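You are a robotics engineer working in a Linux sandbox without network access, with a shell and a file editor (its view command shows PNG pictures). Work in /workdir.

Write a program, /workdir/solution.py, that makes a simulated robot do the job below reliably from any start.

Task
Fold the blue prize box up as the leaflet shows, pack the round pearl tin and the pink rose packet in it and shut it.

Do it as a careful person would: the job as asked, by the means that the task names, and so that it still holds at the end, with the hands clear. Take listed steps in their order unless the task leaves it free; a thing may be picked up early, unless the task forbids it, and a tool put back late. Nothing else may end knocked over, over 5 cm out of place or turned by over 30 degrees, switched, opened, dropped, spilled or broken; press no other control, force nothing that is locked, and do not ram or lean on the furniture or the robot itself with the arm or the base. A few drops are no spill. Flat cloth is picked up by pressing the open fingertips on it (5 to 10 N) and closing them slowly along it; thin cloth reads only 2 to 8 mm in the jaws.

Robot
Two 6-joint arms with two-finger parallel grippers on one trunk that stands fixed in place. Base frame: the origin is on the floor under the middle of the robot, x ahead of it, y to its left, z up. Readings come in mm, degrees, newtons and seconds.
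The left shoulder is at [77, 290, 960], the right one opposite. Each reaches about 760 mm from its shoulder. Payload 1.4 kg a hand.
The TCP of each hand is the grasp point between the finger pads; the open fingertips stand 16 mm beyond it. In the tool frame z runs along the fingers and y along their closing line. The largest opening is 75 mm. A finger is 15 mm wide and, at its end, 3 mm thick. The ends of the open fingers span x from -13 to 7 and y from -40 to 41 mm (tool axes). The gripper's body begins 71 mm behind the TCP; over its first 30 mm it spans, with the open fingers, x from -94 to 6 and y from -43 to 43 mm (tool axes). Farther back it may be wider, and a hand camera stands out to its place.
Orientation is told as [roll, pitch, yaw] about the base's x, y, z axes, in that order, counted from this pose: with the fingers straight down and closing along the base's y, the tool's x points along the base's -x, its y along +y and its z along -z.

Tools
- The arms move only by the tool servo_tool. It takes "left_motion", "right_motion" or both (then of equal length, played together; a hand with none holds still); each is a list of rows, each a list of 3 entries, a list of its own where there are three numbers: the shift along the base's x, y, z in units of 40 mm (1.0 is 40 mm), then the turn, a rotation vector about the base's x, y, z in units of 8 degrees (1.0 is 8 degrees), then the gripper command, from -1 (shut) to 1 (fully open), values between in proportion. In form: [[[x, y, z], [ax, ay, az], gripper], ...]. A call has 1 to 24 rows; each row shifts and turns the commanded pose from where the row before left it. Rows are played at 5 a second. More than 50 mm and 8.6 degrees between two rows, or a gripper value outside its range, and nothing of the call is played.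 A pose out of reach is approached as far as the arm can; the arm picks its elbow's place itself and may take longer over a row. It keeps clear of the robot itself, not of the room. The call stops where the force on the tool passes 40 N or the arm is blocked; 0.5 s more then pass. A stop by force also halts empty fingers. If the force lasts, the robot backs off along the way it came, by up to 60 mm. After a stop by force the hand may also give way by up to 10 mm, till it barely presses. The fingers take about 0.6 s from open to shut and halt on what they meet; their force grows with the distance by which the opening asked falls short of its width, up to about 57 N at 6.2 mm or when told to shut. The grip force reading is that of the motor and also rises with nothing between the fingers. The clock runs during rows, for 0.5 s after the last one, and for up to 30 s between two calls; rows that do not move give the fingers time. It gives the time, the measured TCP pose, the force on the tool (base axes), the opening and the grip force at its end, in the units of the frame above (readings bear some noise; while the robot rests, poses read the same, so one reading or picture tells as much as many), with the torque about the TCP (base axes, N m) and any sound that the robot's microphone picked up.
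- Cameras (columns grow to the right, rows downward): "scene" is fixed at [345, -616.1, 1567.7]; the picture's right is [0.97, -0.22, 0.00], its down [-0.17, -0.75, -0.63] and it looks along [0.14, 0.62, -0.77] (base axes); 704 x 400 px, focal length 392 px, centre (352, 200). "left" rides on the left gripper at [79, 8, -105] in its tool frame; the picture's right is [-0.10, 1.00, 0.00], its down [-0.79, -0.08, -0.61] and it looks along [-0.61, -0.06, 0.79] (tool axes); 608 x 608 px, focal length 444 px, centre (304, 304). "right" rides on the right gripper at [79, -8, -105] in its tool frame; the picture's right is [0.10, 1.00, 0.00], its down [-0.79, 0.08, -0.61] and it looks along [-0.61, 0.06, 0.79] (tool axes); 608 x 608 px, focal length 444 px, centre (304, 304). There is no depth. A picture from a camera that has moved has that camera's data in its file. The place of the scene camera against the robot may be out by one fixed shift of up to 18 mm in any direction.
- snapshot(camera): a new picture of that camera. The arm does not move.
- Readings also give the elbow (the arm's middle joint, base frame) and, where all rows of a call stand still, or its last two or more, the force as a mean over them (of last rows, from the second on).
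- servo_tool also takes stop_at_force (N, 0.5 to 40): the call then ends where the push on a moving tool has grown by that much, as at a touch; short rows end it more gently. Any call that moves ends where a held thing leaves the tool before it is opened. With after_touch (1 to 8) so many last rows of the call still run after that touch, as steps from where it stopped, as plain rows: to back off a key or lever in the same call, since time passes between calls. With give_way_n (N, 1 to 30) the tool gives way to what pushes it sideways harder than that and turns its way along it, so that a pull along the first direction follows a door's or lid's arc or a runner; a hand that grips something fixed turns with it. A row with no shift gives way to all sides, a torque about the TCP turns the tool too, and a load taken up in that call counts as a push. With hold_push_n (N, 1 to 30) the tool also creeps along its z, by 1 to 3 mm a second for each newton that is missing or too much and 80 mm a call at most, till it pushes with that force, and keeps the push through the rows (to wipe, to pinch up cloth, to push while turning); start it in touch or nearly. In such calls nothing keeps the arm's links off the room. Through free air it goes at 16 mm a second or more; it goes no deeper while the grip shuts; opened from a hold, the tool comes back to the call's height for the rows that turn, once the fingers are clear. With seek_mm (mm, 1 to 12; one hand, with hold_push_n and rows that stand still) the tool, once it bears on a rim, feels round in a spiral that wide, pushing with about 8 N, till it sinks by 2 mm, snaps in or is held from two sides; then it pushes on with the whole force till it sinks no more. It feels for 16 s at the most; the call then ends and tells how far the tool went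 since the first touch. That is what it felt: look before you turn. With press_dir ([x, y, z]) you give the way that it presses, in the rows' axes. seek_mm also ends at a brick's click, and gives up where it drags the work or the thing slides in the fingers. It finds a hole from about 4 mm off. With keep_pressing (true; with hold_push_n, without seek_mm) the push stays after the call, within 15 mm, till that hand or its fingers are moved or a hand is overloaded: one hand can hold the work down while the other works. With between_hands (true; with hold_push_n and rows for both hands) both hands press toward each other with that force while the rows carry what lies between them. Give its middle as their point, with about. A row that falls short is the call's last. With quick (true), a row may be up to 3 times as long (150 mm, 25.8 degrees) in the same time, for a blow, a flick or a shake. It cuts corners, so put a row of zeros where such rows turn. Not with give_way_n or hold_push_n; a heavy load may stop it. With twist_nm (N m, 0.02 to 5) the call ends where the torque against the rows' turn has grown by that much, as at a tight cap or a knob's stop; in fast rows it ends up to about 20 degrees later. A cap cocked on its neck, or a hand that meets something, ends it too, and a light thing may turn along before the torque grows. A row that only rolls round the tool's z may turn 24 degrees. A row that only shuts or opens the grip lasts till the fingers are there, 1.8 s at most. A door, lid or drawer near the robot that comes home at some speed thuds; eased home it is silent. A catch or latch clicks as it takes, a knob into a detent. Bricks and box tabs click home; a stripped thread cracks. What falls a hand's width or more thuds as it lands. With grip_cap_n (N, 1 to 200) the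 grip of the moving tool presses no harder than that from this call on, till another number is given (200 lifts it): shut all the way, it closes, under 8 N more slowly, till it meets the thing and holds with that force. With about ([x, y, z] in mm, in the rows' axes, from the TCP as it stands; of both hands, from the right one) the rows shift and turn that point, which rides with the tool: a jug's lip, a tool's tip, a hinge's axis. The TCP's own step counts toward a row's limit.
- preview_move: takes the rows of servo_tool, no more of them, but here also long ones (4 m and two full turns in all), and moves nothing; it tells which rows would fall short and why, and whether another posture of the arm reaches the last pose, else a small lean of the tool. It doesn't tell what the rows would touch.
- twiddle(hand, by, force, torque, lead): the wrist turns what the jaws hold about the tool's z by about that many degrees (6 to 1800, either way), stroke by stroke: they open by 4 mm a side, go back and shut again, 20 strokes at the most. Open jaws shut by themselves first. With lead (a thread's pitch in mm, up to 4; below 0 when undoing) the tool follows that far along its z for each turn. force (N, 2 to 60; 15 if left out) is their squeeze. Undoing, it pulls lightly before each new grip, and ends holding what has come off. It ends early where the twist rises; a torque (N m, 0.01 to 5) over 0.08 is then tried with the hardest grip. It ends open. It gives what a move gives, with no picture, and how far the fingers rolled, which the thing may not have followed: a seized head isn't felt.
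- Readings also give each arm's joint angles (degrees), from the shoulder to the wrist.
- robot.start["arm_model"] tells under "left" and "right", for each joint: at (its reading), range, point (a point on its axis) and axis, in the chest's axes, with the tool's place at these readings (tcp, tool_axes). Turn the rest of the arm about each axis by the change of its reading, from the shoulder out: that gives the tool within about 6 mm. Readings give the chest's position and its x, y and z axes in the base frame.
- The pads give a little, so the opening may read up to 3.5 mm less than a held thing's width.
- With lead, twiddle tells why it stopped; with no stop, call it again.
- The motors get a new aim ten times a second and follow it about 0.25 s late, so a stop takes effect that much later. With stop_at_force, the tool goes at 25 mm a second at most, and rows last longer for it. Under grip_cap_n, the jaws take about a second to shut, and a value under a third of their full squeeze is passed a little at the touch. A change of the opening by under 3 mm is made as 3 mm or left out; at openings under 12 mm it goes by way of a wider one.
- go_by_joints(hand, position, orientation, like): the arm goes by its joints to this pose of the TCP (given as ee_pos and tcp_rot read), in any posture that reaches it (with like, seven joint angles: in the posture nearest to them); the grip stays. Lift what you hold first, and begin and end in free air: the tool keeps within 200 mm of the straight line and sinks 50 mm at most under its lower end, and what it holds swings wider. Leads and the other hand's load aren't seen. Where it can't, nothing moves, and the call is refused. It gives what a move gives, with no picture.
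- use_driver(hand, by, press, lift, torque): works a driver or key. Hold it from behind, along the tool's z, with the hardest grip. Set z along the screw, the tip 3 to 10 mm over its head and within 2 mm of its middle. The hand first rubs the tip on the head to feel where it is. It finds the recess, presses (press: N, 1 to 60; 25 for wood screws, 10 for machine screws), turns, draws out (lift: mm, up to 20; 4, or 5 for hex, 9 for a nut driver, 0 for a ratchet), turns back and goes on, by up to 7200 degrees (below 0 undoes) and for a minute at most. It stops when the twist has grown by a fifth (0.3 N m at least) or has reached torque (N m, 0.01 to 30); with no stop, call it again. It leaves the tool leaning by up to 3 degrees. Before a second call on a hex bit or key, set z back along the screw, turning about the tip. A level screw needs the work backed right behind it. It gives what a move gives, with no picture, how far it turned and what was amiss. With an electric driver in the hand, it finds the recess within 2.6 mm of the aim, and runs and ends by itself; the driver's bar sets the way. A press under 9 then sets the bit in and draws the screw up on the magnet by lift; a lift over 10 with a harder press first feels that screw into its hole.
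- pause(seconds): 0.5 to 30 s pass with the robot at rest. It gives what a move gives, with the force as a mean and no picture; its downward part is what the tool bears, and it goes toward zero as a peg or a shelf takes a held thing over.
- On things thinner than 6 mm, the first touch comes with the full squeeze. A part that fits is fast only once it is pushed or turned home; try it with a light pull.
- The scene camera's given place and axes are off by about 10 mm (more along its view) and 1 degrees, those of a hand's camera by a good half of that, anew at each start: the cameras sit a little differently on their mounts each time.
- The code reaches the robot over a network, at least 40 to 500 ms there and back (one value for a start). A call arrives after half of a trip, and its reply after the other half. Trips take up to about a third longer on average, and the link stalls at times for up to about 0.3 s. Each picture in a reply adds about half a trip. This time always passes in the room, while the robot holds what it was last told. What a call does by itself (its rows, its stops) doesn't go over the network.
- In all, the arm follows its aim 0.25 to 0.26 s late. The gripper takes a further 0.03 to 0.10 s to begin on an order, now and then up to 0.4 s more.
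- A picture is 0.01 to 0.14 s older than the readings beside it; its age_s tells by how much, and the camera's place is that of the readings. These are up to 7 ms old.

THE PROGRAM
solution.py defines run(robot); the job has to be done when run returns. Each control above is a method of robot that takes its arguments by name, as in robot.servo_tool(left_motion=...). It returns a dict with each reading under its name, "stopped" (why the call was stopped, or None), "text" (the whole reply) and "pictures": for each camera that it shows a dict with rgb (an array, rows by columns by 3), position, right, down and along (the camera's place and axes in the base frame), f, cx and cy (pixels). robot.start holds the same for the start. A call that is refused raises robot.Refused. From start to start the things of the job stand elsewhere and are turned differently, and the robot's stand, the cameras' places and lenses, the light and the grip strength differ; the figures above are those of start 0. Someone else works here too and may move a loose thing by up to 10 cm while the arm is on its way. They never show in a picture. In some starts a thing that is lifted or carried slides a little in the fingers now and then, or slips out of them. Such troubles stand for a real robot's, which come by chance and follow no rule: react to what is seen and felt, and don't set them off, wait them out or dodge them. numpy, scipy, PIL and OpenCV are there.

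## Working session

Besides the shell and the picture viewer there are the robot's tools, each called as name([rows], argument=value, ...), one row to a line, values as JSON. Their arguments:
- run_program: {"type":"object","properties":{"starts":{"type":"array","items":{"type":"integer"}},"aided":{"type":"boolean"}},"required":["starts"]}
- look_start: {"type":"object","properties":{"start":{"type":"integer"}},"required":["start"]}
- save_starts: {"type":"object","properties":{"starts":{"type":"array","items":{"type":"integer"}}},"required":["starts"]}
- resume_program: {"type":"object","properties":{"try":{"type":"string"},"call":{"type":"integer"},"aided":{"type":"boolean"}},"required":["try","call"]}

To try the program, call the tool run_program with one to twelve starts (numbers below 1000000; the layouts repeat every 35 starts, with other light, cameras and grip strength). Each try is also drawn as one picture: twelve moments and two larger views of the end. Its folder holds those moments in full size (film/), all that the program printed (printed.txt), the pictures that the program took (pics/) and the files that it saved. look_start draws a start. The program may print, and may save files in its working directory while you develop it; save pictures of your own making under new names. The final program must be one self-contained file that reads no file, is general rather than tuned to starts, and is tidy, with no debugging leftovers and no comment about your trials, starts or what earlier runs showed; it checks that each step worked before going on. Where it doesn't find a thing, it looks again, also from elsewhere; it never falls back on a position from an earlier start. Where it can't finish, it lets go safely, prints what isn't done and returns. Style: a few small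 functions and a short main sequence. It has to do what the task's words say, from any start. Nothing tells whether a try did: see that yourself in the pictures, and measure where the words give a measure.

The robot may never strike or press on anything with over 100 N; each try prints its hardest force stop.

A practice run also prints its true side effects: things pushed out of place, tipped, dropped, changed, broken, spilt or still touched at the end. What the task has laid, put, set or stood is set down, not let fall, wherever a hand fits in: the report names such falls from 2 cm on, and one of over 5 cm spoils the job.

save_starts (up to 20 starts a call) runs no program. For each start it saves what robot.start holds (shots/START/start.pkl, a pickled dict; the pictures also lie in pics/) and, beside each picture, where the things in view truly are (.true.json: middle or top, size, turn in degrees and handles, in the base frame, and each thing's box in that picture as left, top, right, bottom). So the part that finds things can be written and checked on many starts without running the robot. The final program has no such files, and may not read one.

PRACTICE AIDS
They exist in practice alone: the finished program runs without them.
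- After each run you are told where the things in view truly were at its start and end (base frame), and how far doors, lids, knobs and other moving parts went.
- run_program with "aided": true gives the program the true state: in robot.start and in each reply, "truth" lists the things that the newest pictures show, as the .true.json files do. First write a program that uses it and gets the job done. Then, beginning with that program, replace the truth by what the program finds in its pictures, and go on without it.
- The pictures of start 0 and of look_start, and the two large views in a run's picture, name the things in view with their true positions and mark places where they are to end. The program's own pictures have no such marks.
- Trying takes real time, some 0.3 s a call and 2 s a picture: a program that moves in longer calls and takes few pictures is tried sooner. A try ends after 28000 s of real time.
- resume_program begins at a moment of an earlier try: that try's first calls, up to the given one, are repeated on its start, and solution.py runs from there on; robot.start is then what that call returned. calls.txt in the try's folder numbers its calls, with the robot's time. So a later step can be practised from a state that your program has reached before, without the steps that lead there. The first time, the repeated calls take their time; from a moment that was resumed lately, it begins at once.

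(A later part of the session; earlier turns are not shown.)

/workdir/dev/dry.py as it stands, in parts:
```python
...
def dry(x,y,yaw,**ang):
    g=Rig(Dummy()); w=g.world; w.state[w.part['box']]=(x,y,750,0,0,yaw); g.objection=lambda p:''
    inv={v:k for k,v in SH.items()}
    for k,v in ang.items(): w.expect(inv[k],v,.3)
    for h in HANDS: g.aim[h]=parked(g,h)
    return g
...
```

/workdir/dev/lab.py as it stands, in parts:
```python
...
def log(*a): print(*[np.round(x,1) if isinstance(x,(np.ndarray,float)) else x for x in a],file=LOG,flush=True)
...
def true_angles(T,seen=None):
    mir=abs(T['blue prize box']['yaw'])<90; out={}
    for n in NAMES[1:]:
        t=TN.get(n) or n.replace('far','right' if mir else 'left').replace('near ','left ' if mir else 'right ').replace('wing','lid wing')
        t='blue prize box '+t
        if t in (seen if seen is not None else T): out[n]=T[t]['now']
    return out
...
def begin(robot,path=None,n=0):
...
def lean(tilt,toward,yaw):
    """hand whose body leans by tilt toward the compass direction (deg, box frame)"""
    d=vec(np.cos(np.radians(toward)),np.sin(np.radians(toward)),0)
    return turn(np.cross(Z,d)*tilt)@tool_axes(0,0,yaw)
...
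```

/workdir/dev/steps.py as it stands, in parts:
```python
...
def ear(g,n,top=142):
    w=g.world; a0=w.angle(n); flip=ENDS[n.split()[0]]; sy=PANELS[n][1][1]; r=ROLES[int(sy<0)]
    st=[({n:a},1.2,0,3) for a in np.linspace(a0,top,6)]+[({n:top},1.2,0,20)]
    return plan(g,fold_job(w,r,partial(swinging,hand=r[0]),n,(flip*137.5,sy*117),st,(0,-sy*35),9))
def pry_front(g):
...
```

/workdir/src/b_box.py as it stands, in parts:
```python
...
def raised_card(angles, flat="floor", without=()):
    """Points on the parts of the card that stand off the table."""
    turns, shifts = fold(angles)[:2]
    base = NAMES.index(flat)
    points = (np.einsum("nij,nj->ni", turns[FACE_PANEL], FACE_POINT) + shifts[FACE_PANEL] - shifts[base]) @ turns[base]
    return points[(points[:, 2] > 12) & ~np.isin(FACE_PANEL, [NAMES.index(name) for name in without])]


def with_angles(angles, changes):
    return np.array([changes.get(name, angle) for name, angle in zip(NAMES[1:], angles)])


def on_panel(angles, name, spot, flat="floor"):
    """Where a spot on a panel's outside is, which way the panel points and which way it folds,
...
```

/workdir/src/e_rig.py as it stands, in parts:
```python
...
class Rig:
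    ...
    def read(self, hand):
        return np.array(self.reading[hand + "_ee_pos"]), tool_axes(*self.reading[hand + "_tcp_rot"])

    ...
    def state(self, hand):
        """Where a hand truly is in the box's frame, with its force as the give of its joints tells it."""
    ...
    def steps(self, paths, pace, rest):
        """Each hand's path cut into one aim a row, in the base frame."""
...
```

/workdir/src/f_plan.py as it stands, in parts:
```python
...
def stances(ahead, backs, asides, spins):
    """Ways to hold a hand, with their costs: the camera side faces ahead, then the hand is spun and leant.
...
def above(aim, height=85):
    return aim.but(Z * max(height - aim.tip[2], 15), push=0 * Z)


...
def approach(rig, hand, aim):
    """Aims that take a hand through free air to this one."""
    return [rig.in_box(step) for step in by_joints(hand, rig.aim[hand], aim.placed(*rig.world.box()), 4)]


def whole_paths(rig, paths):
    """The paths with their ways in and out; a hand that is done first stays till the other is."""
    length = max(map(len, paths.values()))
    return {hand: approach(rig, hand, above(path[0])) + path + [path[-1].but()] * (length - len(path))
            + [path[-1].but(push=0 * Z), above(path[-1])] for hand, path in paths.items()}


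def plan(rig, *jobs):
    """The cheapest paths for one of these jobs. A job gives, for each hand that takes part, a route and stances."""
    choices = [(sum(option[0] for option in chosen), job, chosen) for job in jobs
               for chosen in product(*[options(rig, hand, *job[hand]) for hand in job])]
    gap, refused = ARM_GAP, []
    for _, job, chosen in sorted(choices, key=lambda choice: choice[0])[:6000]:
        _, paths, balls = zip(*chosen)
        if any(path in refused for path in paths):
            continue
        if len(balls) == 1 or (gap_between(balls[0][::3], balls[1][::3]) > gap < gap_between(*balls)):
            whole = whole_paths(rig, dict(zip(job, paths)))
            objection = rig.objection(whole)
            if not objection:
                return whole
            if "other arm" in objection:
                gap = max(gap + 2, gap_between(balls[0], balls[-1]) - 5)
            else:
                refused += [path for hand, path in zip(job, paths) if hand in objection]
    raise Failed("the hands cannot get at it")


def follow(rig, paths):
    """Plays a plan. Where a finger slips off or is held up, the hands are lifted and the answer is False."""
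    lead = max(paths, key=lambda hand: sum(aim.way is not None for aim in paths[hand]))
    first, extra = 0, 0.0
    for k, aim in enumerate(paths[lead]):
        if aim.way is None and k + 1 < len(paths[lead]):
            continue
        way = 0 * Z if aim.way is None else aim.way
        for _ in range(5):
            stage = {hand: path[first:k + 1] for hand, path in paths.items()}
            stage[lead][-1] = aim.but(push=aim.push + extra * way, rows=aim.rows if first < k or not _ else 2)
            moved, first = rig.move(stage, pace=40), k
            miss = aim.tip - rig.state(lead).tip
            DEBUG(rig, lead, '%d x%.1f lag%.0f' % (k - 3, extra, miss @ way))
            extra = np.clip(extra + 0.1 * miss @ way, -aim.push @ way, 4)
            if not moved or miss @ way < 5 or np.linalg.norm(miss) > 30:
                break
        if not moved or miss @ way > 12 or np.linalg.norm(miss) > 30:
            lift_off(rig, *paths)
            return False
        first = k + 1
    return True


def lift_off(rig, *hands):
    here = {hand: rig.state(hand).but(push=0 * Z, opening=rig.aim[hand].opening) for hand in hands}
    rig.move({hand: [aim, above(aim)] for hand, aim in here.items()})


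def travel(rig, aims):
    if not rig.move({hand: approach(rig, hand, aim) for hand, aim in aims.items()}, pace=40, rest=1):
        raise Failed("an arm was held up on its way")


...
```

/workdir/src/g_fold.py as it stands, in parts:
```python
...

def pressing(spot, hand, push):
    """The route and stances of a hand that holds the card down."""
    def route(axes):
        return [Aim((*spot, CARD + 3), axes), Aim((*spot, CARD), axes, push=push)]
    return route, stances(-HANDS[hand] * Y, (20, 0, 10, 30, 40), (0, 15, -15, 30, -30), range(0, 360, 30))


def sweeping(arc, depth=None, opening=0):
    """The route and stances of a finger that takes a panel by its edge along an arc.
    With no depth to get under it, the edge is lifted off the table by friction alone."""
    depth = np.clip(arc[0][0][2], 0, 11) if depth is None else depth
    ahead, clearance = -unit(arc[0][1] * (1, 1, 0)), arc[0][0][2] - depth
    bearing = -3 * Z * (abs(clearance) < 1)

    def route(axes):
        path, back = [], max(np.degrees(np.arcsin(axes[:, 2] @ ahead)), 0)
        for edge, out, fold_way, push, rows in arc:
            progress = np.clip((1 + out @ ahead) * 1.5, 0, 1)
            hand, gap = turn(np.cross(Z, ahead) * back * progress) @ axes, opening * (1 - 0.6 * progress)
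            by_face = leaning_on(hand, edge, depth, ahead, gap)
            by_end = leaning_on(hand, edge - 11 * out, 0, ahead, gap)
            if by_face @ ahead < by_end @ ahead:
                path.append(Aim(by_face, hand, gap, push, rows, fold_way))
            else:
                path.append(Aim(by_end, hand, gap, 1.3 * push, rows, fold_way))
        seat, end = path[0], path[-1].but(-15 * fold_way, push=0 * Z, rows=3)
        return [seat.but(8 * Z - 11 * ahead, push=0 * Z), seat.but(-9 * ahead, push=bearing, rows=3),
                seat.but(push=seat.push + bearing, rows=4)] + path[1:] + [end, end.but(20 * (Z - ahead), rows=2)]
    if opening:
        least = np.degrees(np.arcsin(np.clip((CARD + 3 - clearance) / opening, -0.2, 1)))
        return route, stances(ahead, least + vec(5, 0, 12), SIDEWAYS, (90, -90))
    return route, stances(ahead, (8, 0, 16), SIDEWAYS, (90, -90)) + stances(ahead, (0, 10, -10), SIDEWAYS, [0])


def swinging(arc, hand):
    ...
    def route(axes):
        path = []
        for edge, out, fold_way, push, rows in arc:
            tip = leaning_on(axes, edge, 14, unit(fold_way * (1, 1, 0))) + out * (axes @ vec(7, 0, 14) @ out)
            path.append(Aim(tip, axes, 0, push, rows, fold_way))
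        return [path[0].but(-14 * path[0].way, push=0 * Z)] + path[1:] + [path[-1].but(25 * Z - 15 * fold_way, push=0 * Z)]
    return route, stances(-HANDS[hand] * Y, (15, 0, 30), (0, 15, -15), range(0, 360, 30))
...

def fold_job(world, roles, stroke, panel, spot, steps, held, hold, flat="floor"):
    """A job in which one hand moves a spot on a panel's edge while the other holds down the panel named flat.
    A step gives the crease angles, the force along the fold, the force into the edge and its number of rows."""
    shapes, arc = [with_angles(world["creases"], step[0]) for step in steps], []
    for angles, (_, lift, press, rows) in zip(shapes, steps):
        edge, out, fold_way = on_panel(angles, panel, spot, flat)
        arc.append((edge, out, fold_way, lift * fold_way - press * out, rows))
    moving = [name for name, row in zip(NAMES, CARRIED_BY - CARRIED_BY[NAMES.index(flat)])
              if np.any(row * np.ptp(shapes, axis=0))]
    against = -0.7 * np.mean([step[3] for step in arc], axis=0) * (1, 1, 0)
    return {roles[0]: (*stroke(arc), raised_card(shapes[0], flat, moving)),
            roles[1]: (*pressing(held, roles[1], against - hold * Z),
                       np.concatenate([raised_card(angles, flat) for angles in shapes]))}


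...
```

resume_program(try="033_start15", call=93, aided=true)

```text
start 15: the program ran to its end; ended at 226 s after 27 calls; force stops 0; side effects: none; picture: runs/034_start15/film.png
truly, at the start (base frame, mm): blue prize box middle [461.0, -76.0, 751.0], turned -175.0 degrees; round pearl tin middle [360.0, 229.0, 760.0], turned 10.0 degrees; blue prize box inside top [461.0, -78.0, 753.0], turned -175.0 degrees; pink rose packet middle [588.0, -475.0, 760.0], turned -86.0 degrees; blue prize box right back ear middle [355.0, -191.0, 751.0], turned to 0.0 degrees (shut 90.0, open 0.0); blue prize box right front ear middle [337.0, 21.0, 751.0], turned to -0.0 degrees (shut 90.0, open 0.0); blue prize box right lid wing middle [375.0, -294.0, 751.0], turned to 0.0 degrees (shut 90.0, open 0.0); blue prize box right side middle [346.0, -86.0, 751.0], turned to 0.0 degrees (shut 90.0, open 0.0); blue prize box back wall middle [470.0, -181.0, 751.0], turned to -0.0 degrees (shut 90.0, open 0.0); blue prize box lid middle [479.0, -281.0, 751.0], turned to 0.0 degrees (shut 90.0, open 0.0); blue prize box wall top middle [449.0, 57.0, 751.0], turned to -0.0 degrees (shut 90.0, open 0.0); blue prize box inner wall middle [447.0, 84.0, 751.0], turned to 0.0 degrees (shut 90.0, open 0.0); blue prize box front wall middle [452.0, 30.0, 751.0], turned to -0.0 degrees (shut 90.0, open 0.0); blue prize box lid flap middle [488.0, -377.0, 751.0], turned to 0.0 degrees (shut 90.0, open 0.0); blue prize box left back ear middle [585.0, -170.0, 751.0], turned to 0.0 degrees (shut 90.0, open 0.0); blue prize box left lid wing middle [585.0, -275.0, 751.0], turned to 0.0 degrees (shut 90.0, open 0.0)
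truly, at the end (base frame, mm): blue prize box middle [392.0, -2.0, 752.0], turned -177.0 degrees; round pearl tin middle [360.0, 229.0, 760.0], turned 10.0 degrees; blue prize box inside top [392.0, -4.0, 753.0], turned -177.0 degrees; pink rose packet middle [588.0, -475.0, 760.0], turned -86.0 degrees; blue prize box right lid wing middle [299.0, -217.0, 752.0], turned to 0.3 degrees (shut 90.0, open 0.0); blue prize box lid flap middle [409.0, -304.0, 752.0], turned to 0.1 degrees (shut 90.0, open 0.0); blue prize box lid middle [404.0, -208.0, 751.0], turned to 0.0 degrees (shut 90.0, open 0.0); blue prize box inner wall middle [383.0, 158.0, 752.0], turned to 1.2 degrees (shut 90.0, open 0.0); blue prize box right back ear middle [303.0, -113.0, 775.0], turned to -0.7 degrees (shut 90.0, open 0.0); blue prize box wall top middle [384.0, 131.0, 752.0], turned to 0.5 degrees (shut 90.0, open 0.0); blue prize box front wall middle [386.0, 103.0, 752.0], turned to 0.2 degrees (shut 90.0, open 0.0); blue prize box back wall middle [398.0, -108.0, 752.0], turned to -0.0 degrees (shut 90.0, open 0.0); blue prize box left lid wing middle [509.0, -205.0, 752.0], turned to 1.3 degrees (shut 90.0, open 0.0); blue prize box left front ear middle [479.0, 110.0, 775.0], turned to 1.3 degrees (shut 90.0, open 0.0); blue prize box left back ear middle [492.0, -102.0, 775.0], turned to -0.5 degrees (shut 90.0, open 0.0); blue prize box right side middle [297.0, -8.0, 775.0], turned to 82.2 degrees (shut 90.0, open 0.0)
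truly, parts that move: blue prize box right back ear turns from 90 (shut) to 0 (open) degrees: 0 at the start, -8.5 to 0.3 on the way, -0.7 at the end; blue prize box right front ear turns from 90 (shut) to 0 (open) degrees: -0 at the start, -0 to -0 on the way, -0 at the end; blue prize box right lid wing turns from 90 (shut) to 0 (open) degrees: 0 at the start, 0 to 0.3 on the way, 0.3 at the end; blue prize box right side turns from 90 (shut) to 0 (open) degrees: 0 at the start, 0 to 138.5 on the way, 82.2 at the end; blue prize box back wall turns from 90 (shut) to 0 (open) degrees: -0 at the start, -0 to 12.3 on the way, -0 at the end; blue prize box lid turns from 90 (shut) to 0 (open) degrees: 0 at the start, -0.4 to 5.4 on the way, 0 at the end; blue prize box wall top turns from 90 (shut) to 0 (open) degrees: -0 at the start, -0 to 0.7 on the way, 0.5 at the end; blue prize box inner wall turns from 90 (shut) to 0 (open) degrees: 0 at the start, 0 to 1.6 on the way, 1.2 at the end
```

```bash
bash /workdir/dev/L | cut -c1-130
```

```text
plan l lean(-0,15) yaw -90 r lean(-0,-20) yaw -0
95 2 x0.0 lag-3 l(-87,119,30) F(0,-0,2) FS=83 NS=98 x=397 y=-4 yaw=3
96 3 x-0.3 lag12 l(-86,120,29) F(1,-1,1) NS=100
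97 3 x0.9 lag11 l(-84,120,29) F(2,-2,1) NS=103
98 3 x2.0 lag10 l(-84,118,30) F(2,-3,1) NS=105
99 3 x3.0 lag4 l(-83,112,30) F(3,-2,2) front=-2 NS=107
100 4 x3.4 lag-8 l(-82,88,34) F(3,-2,-0) NS=116
101 5 x2.6 lag-16 l(-83,72,32) F(2,-1,-1)
102 6 x1.0 lag-17 l(-89,62,28) F(1,-1,-0) front=-0 NS=106
103 7 x-0.7 lag-15 l(-87,63,28) F(2,0,0)
104 10 x-1.2 lag0 l(-56,69,82) F(0,1,1) NS=82 x=401 y=-2 yaw=1
look 108 [-8.4 3.9 0.9]
108 FS=83 NS=82 x=401 y=-2
plan l lean(-0,15) yaw -90 r lean(-0,-20) yaw -28
110 2 x0.0 lag-3 l(85,120,25) F(-2,0,2) FS=98 FFE=13
111 3 x-0.3 lag11 l(82,120,27) F(-3,-1,3) FS=102
112 3 x0.8 lag9 l(80,119,28) F(-3,-2,2) front=-2 FS=104
113 3 x1.6 lag5 l(80,115,30) F(-3,-2,2)
114 4 x2.1 lag-4 l(83,91,37) F(-3,-2,1) FS=107
115 5 x1.7 lag-22 l(83,66,41) F(-2,-1,0) front=0 FFE=1
look 120 [-6.2 3.4 0.5]
120 FS=84 NS=82 x=392 y=-2 yaw=3
ABORT 
```

```bash
cd /workdir; python3 - <<'E'
p='src/f_plan.py'; s=open(p).read()
a=s.index("def whole_paths"); b=s.index("def plan(")
s=s[:a]+'''def letting_go(aim, opening):
    return [aim.but(push=0 * Z, opening=opening, rows=4), above(aim.but(opening=opening))]


def whole_paths(rig, paths):
    """The paths with their ways in and out; a hand that is done first stays till the other is."""
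    length = max(map(len, paths.values()))
    return {hand: approach(rig, hand, above(path[0])) + path + [path[-1].but()] * (length - len(path))
            + letting_go(path[-1], path[0].opening) for hand, path in paths.items()}


'''+s[b:]
s=s.replace("            lift_off(rig, *paths)\n","            for hand in sorted(paths, key=lambda hand: hand != lead):\n                rig.go(hand, *letting_go(rig.state(hand), paths[hand][-1].opening))\n")
a=s.index("def lift_off"); b=s.index("def travel")
s=s[:a]+s[b:]
open(p,'w').write(s)
p='src/g_fold.py'; s=open(p).read()
a=s.index("def pressing"); b=s.index("def sweeping")
s=s[:a]+'''def pressing(spot, hand, push):
    """The route and stances of a hand that holds the card down."""
    def route(axes):
        return [Aim((*spot, CARD + 3), axes), Aim((*spot, CARD), axes, push=push)]
    return route, stances(-HANDS[hand] * Y, (20, 0, 10, 30, 40), (0, 15, -15, 30, -30), range(0, 360, 30))


def clamping(spot, hand, push):
    """The route and stances of a hand that holds a side wall upright."""
    def route(axes):
        place = Aim((*spot, 20), axes, 40)
        return [place, place.but(opening=0, rows=5), place.but(opening=0, push=push)]
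    return route, stances(-HANDS[hand] * Y, (20, 10, 30, 40), [5 * HANDS[hand] * -np.sign(spot[0])], (0, 180))


'''+s[b:]
s=s.replace("[path[0].but(-14 * path[0].way, push=0 * Z)] + path[1:]","[path[0].but(-14 * path[0].way, push=0 * Z)] * 3 + path[1:]")
s=s.replace('steps, held, hold, flat="floor"):','steps, held, hold, flat="floor", holding=pressing):').replace("(*pressing(held, roles[1], against","(*holding(held, roles[1], against")
open(p,'w').write(s)
p='dev/steps.py'; s=open(p).read()
s=s.replace("st=[({n:a},1.2,0,3) for a in np.linspace(a0,top,6)]+[({n:top},1.2,0,20)]","sd=PANELS[n][0]; st=[({n:a0},0,0,3)]+[({n:a,sd:85},1.5,0,3) for a in np.linspace(a0,top,6)[1:]]+[({n:top,sd:85},1.3,0,20)]")
s=s.replace("st,(0,-sy*35),9))","st,(flip*93.5,-sy*50),6,holding=clamping))")
open(p,'w').write(s)
E
cd dev; cat > t2.py <<'E'
from dry import *
import steps; steps.plan=explain
for x in(335,397,447):
    g=dry(x,0,0,NS=80,FS=80)
    for n in('near front ear','far front ear','far back ear'): print(x,n,ear(g,n))
E
python3 t2.py
```

```text
    right lean(-5,-30) yaw 90 card=-4@1 cbody=25@2 q3=29@2
    right lean(-5,-10) yaw 90 card=-8@1 cbody=30@2 body=33@0
335 near front ear l:45 r:0
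    right lean(5,-30) yaw 90 card=-7@1 q4=34@8 lead=43@2
    right lean(5,-10) yaw 90 card=-7@1 q4=23@3 q3=34@3
335 far front ear l:55 r:0
    left lean(5,30) yaw -90 card=-7@1 q4=34@8 lead=43@2
    left lean(5,10) yaw -90 card=-7@1 q4=23@3 q3=34@3
335 far back ear r:55 l:0
    right lean(-5,-30) yaw 90 card=-4@1 q3=40@2 lead=43@2
    right lean(-5,-20) yaw -90 q6=-7@0 card=-7@1 q3=34@2
397 near front ear l:63 r:0
    right lean(5,-30) yaw 90 card=-7@1 q3=27@3 q4=28@3
    right lean(5,-20) yaw -90 card=-7@1 q6=11@0 q4=28@3
397 far front ear l:38 r:0
    left lean(5,30) yaw -90 card=-7@1 q3=27@3 q4=28@3
    left lean(5,20) yaw 90 card=-7@1 q6=11@0 q4=28@3
397 far back ear r:38 l:0
    right lean(-5,-30) yaw 90 card=-4@1 lead=42@2 q4=43@8
    right lean(-5,-20) yaw -90 card=-7@1 q6=-2@0 lead=40@2
447 near front ear l:69 r:0
    right lean(5,-20) yaw -90 card=-7@1 q3=3@3 q6=12@0
    right lean(5,-30) yaw -90 card=-9@1 q6=15@0 q3=15@3
447 far front ear l:20 r:0
    left lean(5,20) yaw 90 card=-7@1 q3=3@3 q6=12@0
    left lean(5,30) yaw 90 card=-9@1 q6=15@0 q3=15@3
447 far back ear r:20 l:0
```

```bash
cd /workdir; python3 - <<'E'
p='src/g_fold.py'; s=open(p).read()
s=s.replace("raised_card(angles, flat) for angles","raised_card(angles, flat, PANELS[panel][:holding is clamping]) for angles")
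open(p,'w').write(s)
E
cd dev; python3 t2.py | cut -c1-90
```

```text
335 near front ear l:45 r:4 maxgap 95 cost 1.6 (-0,15)29 | (-5,-30)90
335 far front ear l:55 r:4 maxgap 96 cost 1.4 (-15,14)61 | (5,-20)90
335 far back ear r:55 l:4 maxgap 95 cost 1.4 (-0,-15)-59 | (5,30)-90
397 near front ear l:63 r:4 maxgap 95 cost 1.4 (-0,15)29 | (-5,-30)90
397 far front ear l:38 r:3 maxgap 96 cost 1.6 (-0,15)59 | (5,-30)90
397 far back ear r:38 l:3 maxgap 95 cost 1.6 (-0,-15)-59 | (5,30)-90
447 near front ear l:69 r:4 maxgap 95 cost 1.4 (-0,15)29 | (-5,-30)90
    right lean(5,-40) yaw 90 q3=5@3 card=6@1 q4=19@3
    right lean(5,-20) yaw -90 card=-7@1 q3=3@3 q6=12@0
447 far front ear l:20 r:1 maxgap 94 cost 5.3 (-15,14)61 | (5,-40)90
    left lean(5,40) yaw -90 q3=5@3 card=7@1 q4=19@3
    left lean(5,20) yaw 90 card=-6@1 q3=3@3 q6=12@0
447 far back ear r:20 l:1 maxgap 94 cost 5.3 (-15,-14)-61 | (5,40)-90
```

resume_program(try="033_start15", call=93, aided=true)

```text
start 15: the program ran to its end; ended at 308 s after 63 calls; force stops 0; side effects: none; picture: runs/035_start15/film.png
truly, at the start (base frame, mm): blue prize box middle [461.0, -76.0, 751.0], turned -175.0 degrees; round pearl tin middle [360.0, 229.0, 760.0], turned 10.0 degrees; blue prize box inside top [461.0, -78.0, 753.0], turned -175.0 degrees; pink rose packet middle [588.0, -475.0, 760.0], turned -86.0 degrees; blue prize box right back ear middle [355.0, -191.0, 751.0], turned to 0.0 degrees (shut 90.0, open 0.0); blue prize box right front ear middle [337.0, 21.0, 751.0], turned to -0.0 degrees (shut 90.0, open 0.0); blue prize box right lid wing middle [375.0, -294.0, 751.0], turned to 0.0 degrees (shut 90.0, open 0.0); blue prize box right side middle [346.0, -86.0, 751.0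], turned to 0.0 degrees (shut 90.0, open 0.0); blue prize box back wall middle [470.0, -181.0, 751.0], turned to -0.0 degrees (shut 90.0, open 0.0); blue prize box lid middle [479.0, -281.0, 751.0], turned to 0.0 degrees (shut 90.0, open 0.0); blue prize box wall top middle [449.0, 57.0, 751.0], turned to -0.0 degrees (shut 90.0, open 0.0); blue prize box inner wall middle [447.0, 84.0, 751.0], turned to 0.0 degrees (shut 90.0, open 0.0); blue prize box front wall middle [452.0, 30.0, 751.0], turned to -0.0 degrees (shut 90.0, open 0.0); blue prize box lid flap middle [488.0, -377.0, 751.0], turned to 0.0 degrees (shut 90.0, open 0.0); blue prize box left back ear middle [585.0, -170.0, 751.0], turned to 0.0 degrees (shut 90.0, open 0.0); blue prize box left lid wing middle [585.0, -275.0, 751.0], turned to 0.0 degrees (shut 90.0, open 0.0)
truly, at the end (base frame, mm): blue prize box middle [377.0, -4.0, 751.0], turned -178.0 degrees; round pearl tin middle [360.0, 229.0, 760.0], turned 10.0 degrees; blue prize box inside top [377.0, -6.0, 753.0], turned -178.0 degrees; pink rose packet middle [588.0, -475.0, 760.0], turned -86.0 degrees; blue prize box lid flap middle [386.0, -306.0, 752.0], turned to 0.1 degrees (shut 90.0, open 0.0); blue prize box right lid wing middle [278.0, -217.0, 752.0], turned to 0.2 degrees (shut 90.0, open 0.0); blue prize box lid middle [383.0, -210.0, 752.0], turned to -0.3 degrees (shut 90.0, open 0.0); blue prize box inner wall middle [373.0, 156.0, 753.0], turned to 1.1 degrees (shut 90.0, open 0.0); blue prize box wall top middle [374.0, 129.0, 752.0], turned to 1.0 degrees (shut 90.0, open 0.0); blue prize box left lid wing middle [489.0, -211.0, 752.0], turned to 1.2 degrees (shut 90.0, open 0.0); blue prize box right back ear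 middle [311.0, -87.0, 780.0], turned to 83.8 degrees (shut 90.0, open 0.0); blue prize box front wall middle [374.0, 101.0, 752.0], turned to 0.2 degrees (shut 90.0, open 0.0); blue prize box back wall middle [380.0, -110.0, 752.0], turned to 0.2 degrees (shut 90.0, open 0.0); blue prize box left front ear middle [440.0, 77.0, 779.0], turned to 86.6 degrees (shut 90.0, open 0.0); blue prize box left back ear middle [447.0, -83.0, 778.0], turned to 83.9 degrees (shut 90.0, open 0.0); blue prize box right side middle [282.0, -7.0, 775.0], turned to 80.5 degrees (shut 90.0, open 0.0)
truly, parts that move: blue prize box right back ear turns from 90 (shut) to 0 (open) degrees: 0 at the start, -0.7 to 146.3 on the way, 83.8 at the end; blue prize box right front ear turns from 90 (shut) to 0 (open) degrees: -0 at the start, -0 to 83.6 on the way, 83.4 at the end; blue prize box right lid wing turns from 90 (shut) to 0 (open) degrees: 0 at the start, 0 to 0.3 on the way, 0.2 at the end; blue prize box right side turns from 90 (shut) to 0 (open) degrees: 0 at the start, 0 to 85.9 on the way, 80.5 at the end; blue prize box back wall turns from 90 (shut) to 0 (open) degrees: -0 at the start, -0.1 to 0.3 on the way, 0.2 at the end; blue prize box lid turns from 90 (shut) to 0 (open) degrees: 0 at the start, -0.4 to 0.1 on the way, -0.3 at the end; blue prize box wall top turns from 90 (shut) to 0 (open) degrees: -0 at the start, -0 to 1 on the way, 1 at the end; blue prize box inner wall turns from 90 (shut) to 0 (open) degrees: 0 at the start, 0 to 1.1 on the way, 1.1 at the end
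```

```bash
bash /workdir/dev/L | cut -c1-130
```

```text
plan l lean(-0,15) yaw 29 r lean(-5,-20) yaw 90
96 4 x0.0 lag-4 l(-91,108,35) F(1,1,2) FS=83 NS=86 x=394 y=-7
97 5 x-0.4 lag-1 l(-76,96,37) F(1,0,1)
98 6 x-0.5 lag2 l(-70,87,33) F(1,-1,0)
99 7 x-0.3 lag0 l(-66,71,33) F(0,-1,0)
100 8 x-0.2 lag-4 l(-71,47,34) F(-1,0,1)
101 9 x-0.6 lag-2 l(-69,48,34) F(-0,0,1)
102 12 x-0.8 lag0 l(-56,60,84) F(-0,-0,-0) NS=82
look 106 [-6.8 3.9 0.7]
106 FS=83 NS=82 NFE=84 x=393 y=-7
plan l lean(-0,15) yaw 59 r lean(5,-20) yaw 90
109 4 x0.0 lag-6 l(80,107,31) F(-1,0,0) FFE=18 x=386 y=-10 yaw=3
110 5 x-0.6 lag2 l(68,102,33) F(-1,-0,1) FFE=40
111 6 x-0.4 lag2 l(53,87,32) F(-1,-1,1) FFE=79
112 7 x-0.2 lag-3 l(57,63,37) F(-0,-1,0) FFE=123
113 8 x-0.5 lag1 l(63,46,34) F(0,-1,0) FFE=150
114 9 x-0.4 lag1 l(63,46,34) F(1,-1,-0)
115 12 x-0.3 lag0 l(50,55,83) F(-0,-0,0) FFE=87 y=-12
look 119 [-6.4 3.5 -0. ]
119 FS=83 FFE=87 NS=82 NFE=83 x=387 y=-12 yaw=3
plan r lean(-0,-15) yaw -29 l lean(-5,20) yaw -90
122 4 x0.0 lag-5 r(-91,-106,38) F(1,-0,-1) NS=86 NBE=29
123 5 x-0.5 lag-2 r(-77,-94,40) F(1,0,-0) NBE=54 y=-10
124 6 x-0.8 lag3 r(-72,-87,34) F(1,1,-1) NBE=72
125 7 x-0.5 lag0 r(-67,-71,34) F(0,2,-0) NBE=114
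126 8 x-0.5 lag-2 r(-68,-47,35) F(-1,0,1) NBE=146
127 9 x-0.6 lag-1 r(-66,-46,34) F(-0,-0,1)
128 12 x-0.7 lag0 r(-55,-57,86) F(0,0,0) NS=81 NBE=84 x=385
look 132 [-7.2 3.6 0.1]
132 FS=83 FFE=87 NS=81 NFE=83 NBE=84 x=385 y=-10 yaw=4
plan r lean(-0,-15) yaw -59 l lean(5,20) yaw -90
135 4 x0.0 lag-6 r(83,-103,32) F(-1,-1,1) FS=85 FBE=19 x=380 y=-5 yaw=1
136 5 x-0.6 lag-0 r(71,-98,35) F(-1,0,1) FBE=44
137 6 x-0.6 lag-1 r(55,-85,34) F(-0,1,1) FBE=82
138 7 x-0.7 lag-3 r(58,-64,37) F(0,1,0) FBE=120
139 8 x-0.9 lag-1 r(64,-43,35) F(0,0,0) FBE=148
140 9 x-1.1 lag1 r(61,-43,35) F(0,0,1) FBE=145
141 12 x-1.0 lag0 r(52,-54,85) F(0,0,-0) FS=83 FBE=84 x=378
look 145 [-6.9 3. 0.1]
145 FS=83 FFE=87 FBE=84 NS=81 NFE=83 NBE=84 x=378 y=-5 yaw=2
 ? left: row 11 (row 11: the other arm
plan l lean(-0,8) yaw 0 r lean(-0,-20) yaw 28
149 4 x0.0 lag1 l(-1,183,6) F(0,-6,1) front=2
150 5 x0.1 lag-19 l(9,149,38) F(-0,-1,1) front=0
look 156 [-7.6 3.6 0.1]
156 FS=83 FFE=87 FBE=84 NS=80 NFE=83 NBE=84 x=377 y=-4 yaw=2
ABORT 
```

```bash
cd /workdir; cat > solution.py <<'E'
import sys; sys.path.insert(0,'/workdir/dev')
from steps import *
@guarded
def run(robot):
    g=begin(robot,'/workdir/runs/033_start15/a.pkl',93); w=g.world
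    RR=lean(30,-90,0); travel(g,{'right':Aim((0,-20,70),RR)}); g.go('right',Aim((0,-20,5),RR),Aim((0,-20,2),RR,push=(0,2,-15)))
    for name,R,op in(('cam0',lean(0,90,90),0),('cam-8',lean(-8,90,90),0),('out0',lean(0,90,0),0),('out8',lean(8,90,0),0),('out-8',lean(-8,90,0),0),('diag',lean(0,90,45),0),('inner',lean(6,90,0),60)):
        res=[]
        for N in(7,5,4,3,2):
            arc=[]
            for a,e,T,n in((0,0,0,6),(3,1,.7,max(N,4)),(10,5,2.2,N)):
                edge,out,f=on_panel(with_angles(w['creases'],{'front':a,'rim':e,'inner':e}),'inner',(0,182.4)); arc.append((edge,out,f,T*f-n*out,3))
            P=sweeping(arc,0,op)[0](R); travel(g,{'left':above(P[0],30)})
            if not g.go('left',*P[:3]): raise Abort
            s0=g.state('left').tip; g.go('left',*P[3:5],rest=3); st=g.state('left'); A=true_angles(g.robot.T)
            e,out,f=on_panel(with_angles(w['creases'],A),'inner',(0,182.4)); ok=st.tip[1]>P[4].tip[1]-9 and A['front']>3
            res.append('z0=%.1f f%.0f dz%.1f T%.1f/N%.1f'%(s0[2],A['front'],st.tip[2]-s0[2]-e[2],st.push@f,-st.push@out) if ok else 'z0=%.1f slip@%d'%(s0[2],N))
            g.go('left',P[4].but(20*Y,push=0*Z))
            if not ok: break
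        log(name,' | '.join(res),'rest',true_angles(g.robot.T)['front'])
E
```

```text
(no output)
```

resume_program(try="033_start15", call=93, aided=true)

```text
start 15: the program ran to its end; ended at 250 s after 31 calls; force stops 0; side effects: prize box is still touched; picture: runs/036_start15/film.png
truly, at the start (base frame, mm): blue prize box middle [461.0, -76.0, 751.0], turned -175.0 degrees; round pearl tin middle [360.0, 229.0, 760.0], turned 10.0 degrees; blue prize box inside top [461.0, -78.0, 753.0], turned -175.0 degrees; pink rose packet middle [588.0, -475.0, 760.0], turned -86.0 degrees; blue prize box right back ear middle [355.0, -191.0, 751.0], turned to 0.0 degrees (shut 90.0, open 0.0); blue prize box right front ear middle [337.0, 21.0, 751.0], turned to -0.0 degrees (shut 90.0, open 0.0); blue prize box right lid wing middle [375.0, -294.0, 751.0], turned to 0.0 degrees (shut 90.0, open 0.0); blue prize box right side middle [346.0, -86.0, 751.0], turned to 0.0 degrees (shut 90.0, open 0.0); blue prize box back wall middle [470.0, -181.0, 751.0], turned to -0.0 degrees (shut 90.0, open 0.0); blue prize box lid middle [479.0, -281.0, 751.0], turned to 0.0 degrees (shut 90.0, open 0.0); blue prize box wall top middle [449.0, 57.0, 751.0], turned to -0.0 degrees (shut 90.0, open 0.0); blue prize box inner wall middle [447.0, 84.0, 751.0], turned to 0.0 degrees (shut 90.0, open 0.0); blue prize box front wall middle [452.0, 30.0, 751.0], turned to -0.0 degrees (shut 90.0, open 0.0); blue prize box lid flap middle [488.0, -377.0, 751.0], turned to 0.0 degrees (shut 90.0, open 0.0); blue prize box left back ear middle [585.0, -170.0, 751.0], turned to 0.0 degrees (shut 90.0, open 0.0); blue prize box left lid wing middle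 [585.0, -275.0, 751.0], turned to 0.0 degrees (shut 90.0, open 0.0)
truly, at the end (base frame, mm): blue prize box middle [397.0, -4.0, 751.0], turned -177.0 degrees; round pearl tin middle [360.0, 229.0, 760.0], turned 10.0 degrees; blue prize box inside top [397.0, -5.0, 753.0], turned -177.0 degrees; pink rose packet middle [588.0, -475.0, 760.0], turned -86.0 degrees; blue prize box inner wall middle [388.0, 156.0, 752.0], turned to -0.3 degrees (shut 90.0, open 0.0); blue prize box wall top middle [389.0, 129.0, 752.0], turned to -0.6 degrees (shut 90.0, open 0.0); blue prize box back wall middle [403.0, -109.0, 752.0], turned to 0.1 degrees (shut 90.0, open 0.0); blue prize box front wall middle [391.0, 102.0, 752.0], turned to 0.5 degrees (shut 90.0, open 0.0); blue prize box left side middle [491.0, 2.0, 775.0], turned to 83.4 degrees (shut 90.0, open 0.0); blue prize box left front ear middle [485.0, 109.0, 775.0], turned to -0.5 degrees (shut 90.0, open 0.0); blue prize box right back ear middle [308.0, -114.0, 775.0], turned to -0.7 degrees (shut 90.0, open 0.0); blue prize box left back ear middle [498.0, -103.0, 775.0], turned to -0.4 degrees (shut 90.0, open 0.0); blue prize box lid middle [409.0, -210.0, 752.0], turned to -0.1 degrees (shut 90.0, open 0.0); blue prize box right lid wing middle [304.0, -219.0, 752.0], turned to 0.2 degrees (shut 90.0, open 0.0); blue prize box left lid wing middle [515.0, -206.0, 752.0], turned to 1.2 degrees (shut 90.0, open 0.0); blue prize box lid flap middle [415.0, -305.0, 752.0], turned to 0.1 degrees (shut 90.0, open 0.0)
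truly, parts that move: blue prize box right back ear turns from 90 (shut) to 0 (open) degrees: 0 at the start, -0.7 to 0 on the way, -0.7 at the end; blue prize box right front ear turns from 90 (shut) to 0 (open) degrees: -0 at the start, -0 to -0 on the way, -0 at the end; blue prize box right lid wing turns from 90 (shut) to 0 (open) degrees: 0 at the start, 0 to 0.3 on the way, 0.2 at the end; blue prize box right side turns from 90 (shut) to 0 (open) degrees: 0 at the start, 0 to 82.1 on the way, 82.1 at the end; blue prize box back wall turns from 90 (shut) to 0 (open) degrees: -0 at the start, -0 to 0.2 on the way, 0.1 at the end; blue prize box lid turns from 90 (shut) to 0 (open) degrees: 0 at the start, -0.3 to 0 on the way, -0.1 at the end; blue prize box wall top turns from 90 (shut) to 0 (open) degrees: -0 at the start, -0.9 to 14.2 on the way, -0.6 at the end; blue prize box inner wall turns from 90 (shut) to 0 (open) degrees: 0 at the start, -0.6 to 12.8 on the way, -0.3 at the end
```

```bash
bash /workdir/dev/L
```

```text
cam0 z0=1.6 slip@7 rest 0.9
cam-8 z0=1.2 slip@7 rest 0.8
out0 z0=-0.3 slip@7 rest 0.5
out8 z0=-0.1 slip@7 rest 0.5
out-8 z0=-0.1 slip@7 rest 0.5
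diag z0=0.4 slip@7 rest 0.5
inner z0=3.6 slip@7 rest 0.5
```

```bash
cd /workdir && ls -la . src dev && wc -l src/*.py dev/*.py && cat solution.py
```

```text
.:
total 36
drwxr-xr-x  8 agent agent 4096 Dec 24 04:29 .
drwxr-xr-x 22 root  root  4096 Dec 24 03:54 ..
drwxr-xr-x  3 agent agent 4096 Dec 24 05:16 dev
drwxr-xr-x  2 agent agent 4096 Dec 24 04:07 pics
drwxr-xr-x 36 agent agent 4096 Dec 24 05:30 runs
drwxr-xr-x 37 agent agent 4096 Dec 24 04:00 shots
-rw-r--r--  1 agent agent 1437 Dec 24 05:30 solution.py
drwxr-xr-x  2 agent agent 4096 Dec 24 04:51 src
drwxr-xr-x  3 agent agent 4096 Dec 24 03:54 start0

dev:
total 1668
drwxr-xr-x 3 agent agent    4096 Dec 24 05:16 .
drwxr-xr-x 8 agent agent    4096 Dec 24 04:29 ..
-rwxr-xr-x 1 agent agent     147 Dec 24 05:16 L
drwxr-xr-x 2 agent agent    4096 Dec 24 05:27 __pycache__
-rw-r--r-- 1 agent agent    2148 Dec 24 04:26 body.py
-rw-r--r-- 1 agent agent    1186 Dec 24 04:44 col.py
-rw-r--r-- 1 agent agent     724 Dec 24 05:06 core.py
-rw-r--r-- 1 agent agent    2328 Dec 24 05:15 dry.py
-rw-r--r-- 1 agent agent    2446 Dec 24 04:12 err.py
-rw-r--r-- 1 agent agent    2251 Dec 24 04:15 err2.py
-rw-r--r-- 1 agent agent    3644 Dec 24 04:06 fit0.py
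-rw-r--r-- 1 agent agent    5468 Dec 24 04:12 fit1.py
-rw-r--r-- 1 agent agent 1603295 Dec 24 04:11 fit33.pkl
-rw-r--r-- 1 agent agent    1496 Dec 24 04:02 geo.py
-rw-r--r-- 1 agent agent     648 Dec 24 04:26 kp.py
-rw-r--r-- 1 agent agent    6279 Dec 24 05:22 lab.py
-rw-r--r-- 1 agent agent    6032 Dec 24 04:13 lib.py
-rw-r--r-- 1 agent agent       0 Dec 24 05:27 log.txt
-rw-r--r-- 1 agent agent     628 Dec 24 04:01 mont.py
-rw-r--r-- 1 agent agent    1439 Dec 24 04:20 ov.py
-rw-r--r-- 1 agent agent    2828 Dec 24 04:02 poses.pkl
-rw-r--r-- 1 agent agent    2082 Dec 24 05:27 steps.py
-rw-r--r-- 1 agent agent    1039 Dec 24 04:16 t1.py
-rw-r--r-- 1 agent agent     186 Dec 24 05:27 t2.py

src:
total 64
drwxr-xr-x 2 agent agent 4096 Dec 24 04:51 .
drwxr-xr-x 8 agent agent 4096 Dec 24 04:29 ..
-rw-r--r-- 1 agent agent 5059 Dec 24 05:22 a_base.py
-rw-r--r-- 1 agent agent 5138 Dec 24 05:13 b_box.py
-rw-r--r-- 1 agent agent 6285 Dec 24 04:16 c_vision.py
-rw-r--r-- 1 agent agent 7957 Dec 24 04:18 d_model.py
-rw-r--r-- 1 agent agent 6661 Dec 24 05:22 e_rig.py
-rw-r--r-- 1 agent agent 8129 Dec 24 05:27 f_plan.py
-rw-r--r-- 1 agent agent 6316 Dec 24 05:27 g_fold.py
  119 src/a_base.py
  106 src/b_box.py
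  126 src/c_vision.py
  156 src/d_model.py
  126 src/e_rig.py
  172 src/f_plan.py
  109 src/g_fold.py
   34 dev/body.py
   22 dev/col.py
   12 dev/core.py
   39 dev/dry.py
   40 dev/err.py
   28 dev/err2.py
   56 dev/fit0.py
   69 dev/fit1.py
   28 dev/geo.py
   15 dev/kp.py
  108 dev/lab.py
  109 dev/lib.py
   12 dev/mont.py
   24 dev/ov.py
   26 dev/steps.py
   17 dev/t1.py
    5 dev/t2.py
 1558 total
import sys; sys.path.insert(0,'/workdir/dev')
from steps import *
@guarded
def run(robot):
    g=begin(robot,'/workdir/runs/033_start15/a.pkl',93); w=g.world
    RR=lean(30,-90,0); travel(g,{'right':Aim((0,-20,70),RR)}); g.go('right',Aim((0,-20,5),RR),Aim((0,-20,2),RR,push=(0,2,-15)))
    for name,R,op in(('cam0',lean(0,90,90),0),('cam-8',lean(-8,90,90),0),('out0',lean(0,90,0),0),('out8',lean(8,90,0),0),('out-8',lean(-8,90,0),0),('diag',lean(0,90,45),0),('inner',lean(6,90,0),60)):
        res=[]
        for N in(7,5,4,3,2):
            arc=[]
            for a,e,T,n in((0,0,0,6),(3,1,.7,max(N,4)),(10,5,2.2,N)):
                edge,out,f=on_panel(with_angles(w['creases'],{'front':a,'rim':e,'inner':e}),'inner',(0,182.4)); arc.append((edge,out,f,T*f-n*out,3))
            P=sweeping(arc,0,op)[0](R); travel(g,{'left':above(P[0],30)})
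            if not g.go('left',*P[:3]): raise Abort
            s0=g.state('left').tip; g.go('left',*P[3:5],rest=3); st=g.state('left'); A=true_angles(g.robot.T)
            e,out,f=on_panel(with_angles(w['creases'],A),'inner',(0,182.4)); ok=st.tip[1]>P[4].tip[1]-9 and A['front']>3
            res.append('z0=%.1f f%.0f dz%.1f T%.1f/N%.1f'%(s0[2],A['front'],st.tip[2]-s0[2]-e[2],st.push@f,-st.push@out) if ok else 'z0=%.1f slip@%d'%(s0[2],N))
            g.go('left',P[4].but(20*Y,push=0*Z))
            if not ok: break
        log(name,' | '.join(res),'rest',true_angles(g.robot.T)['front'])
```

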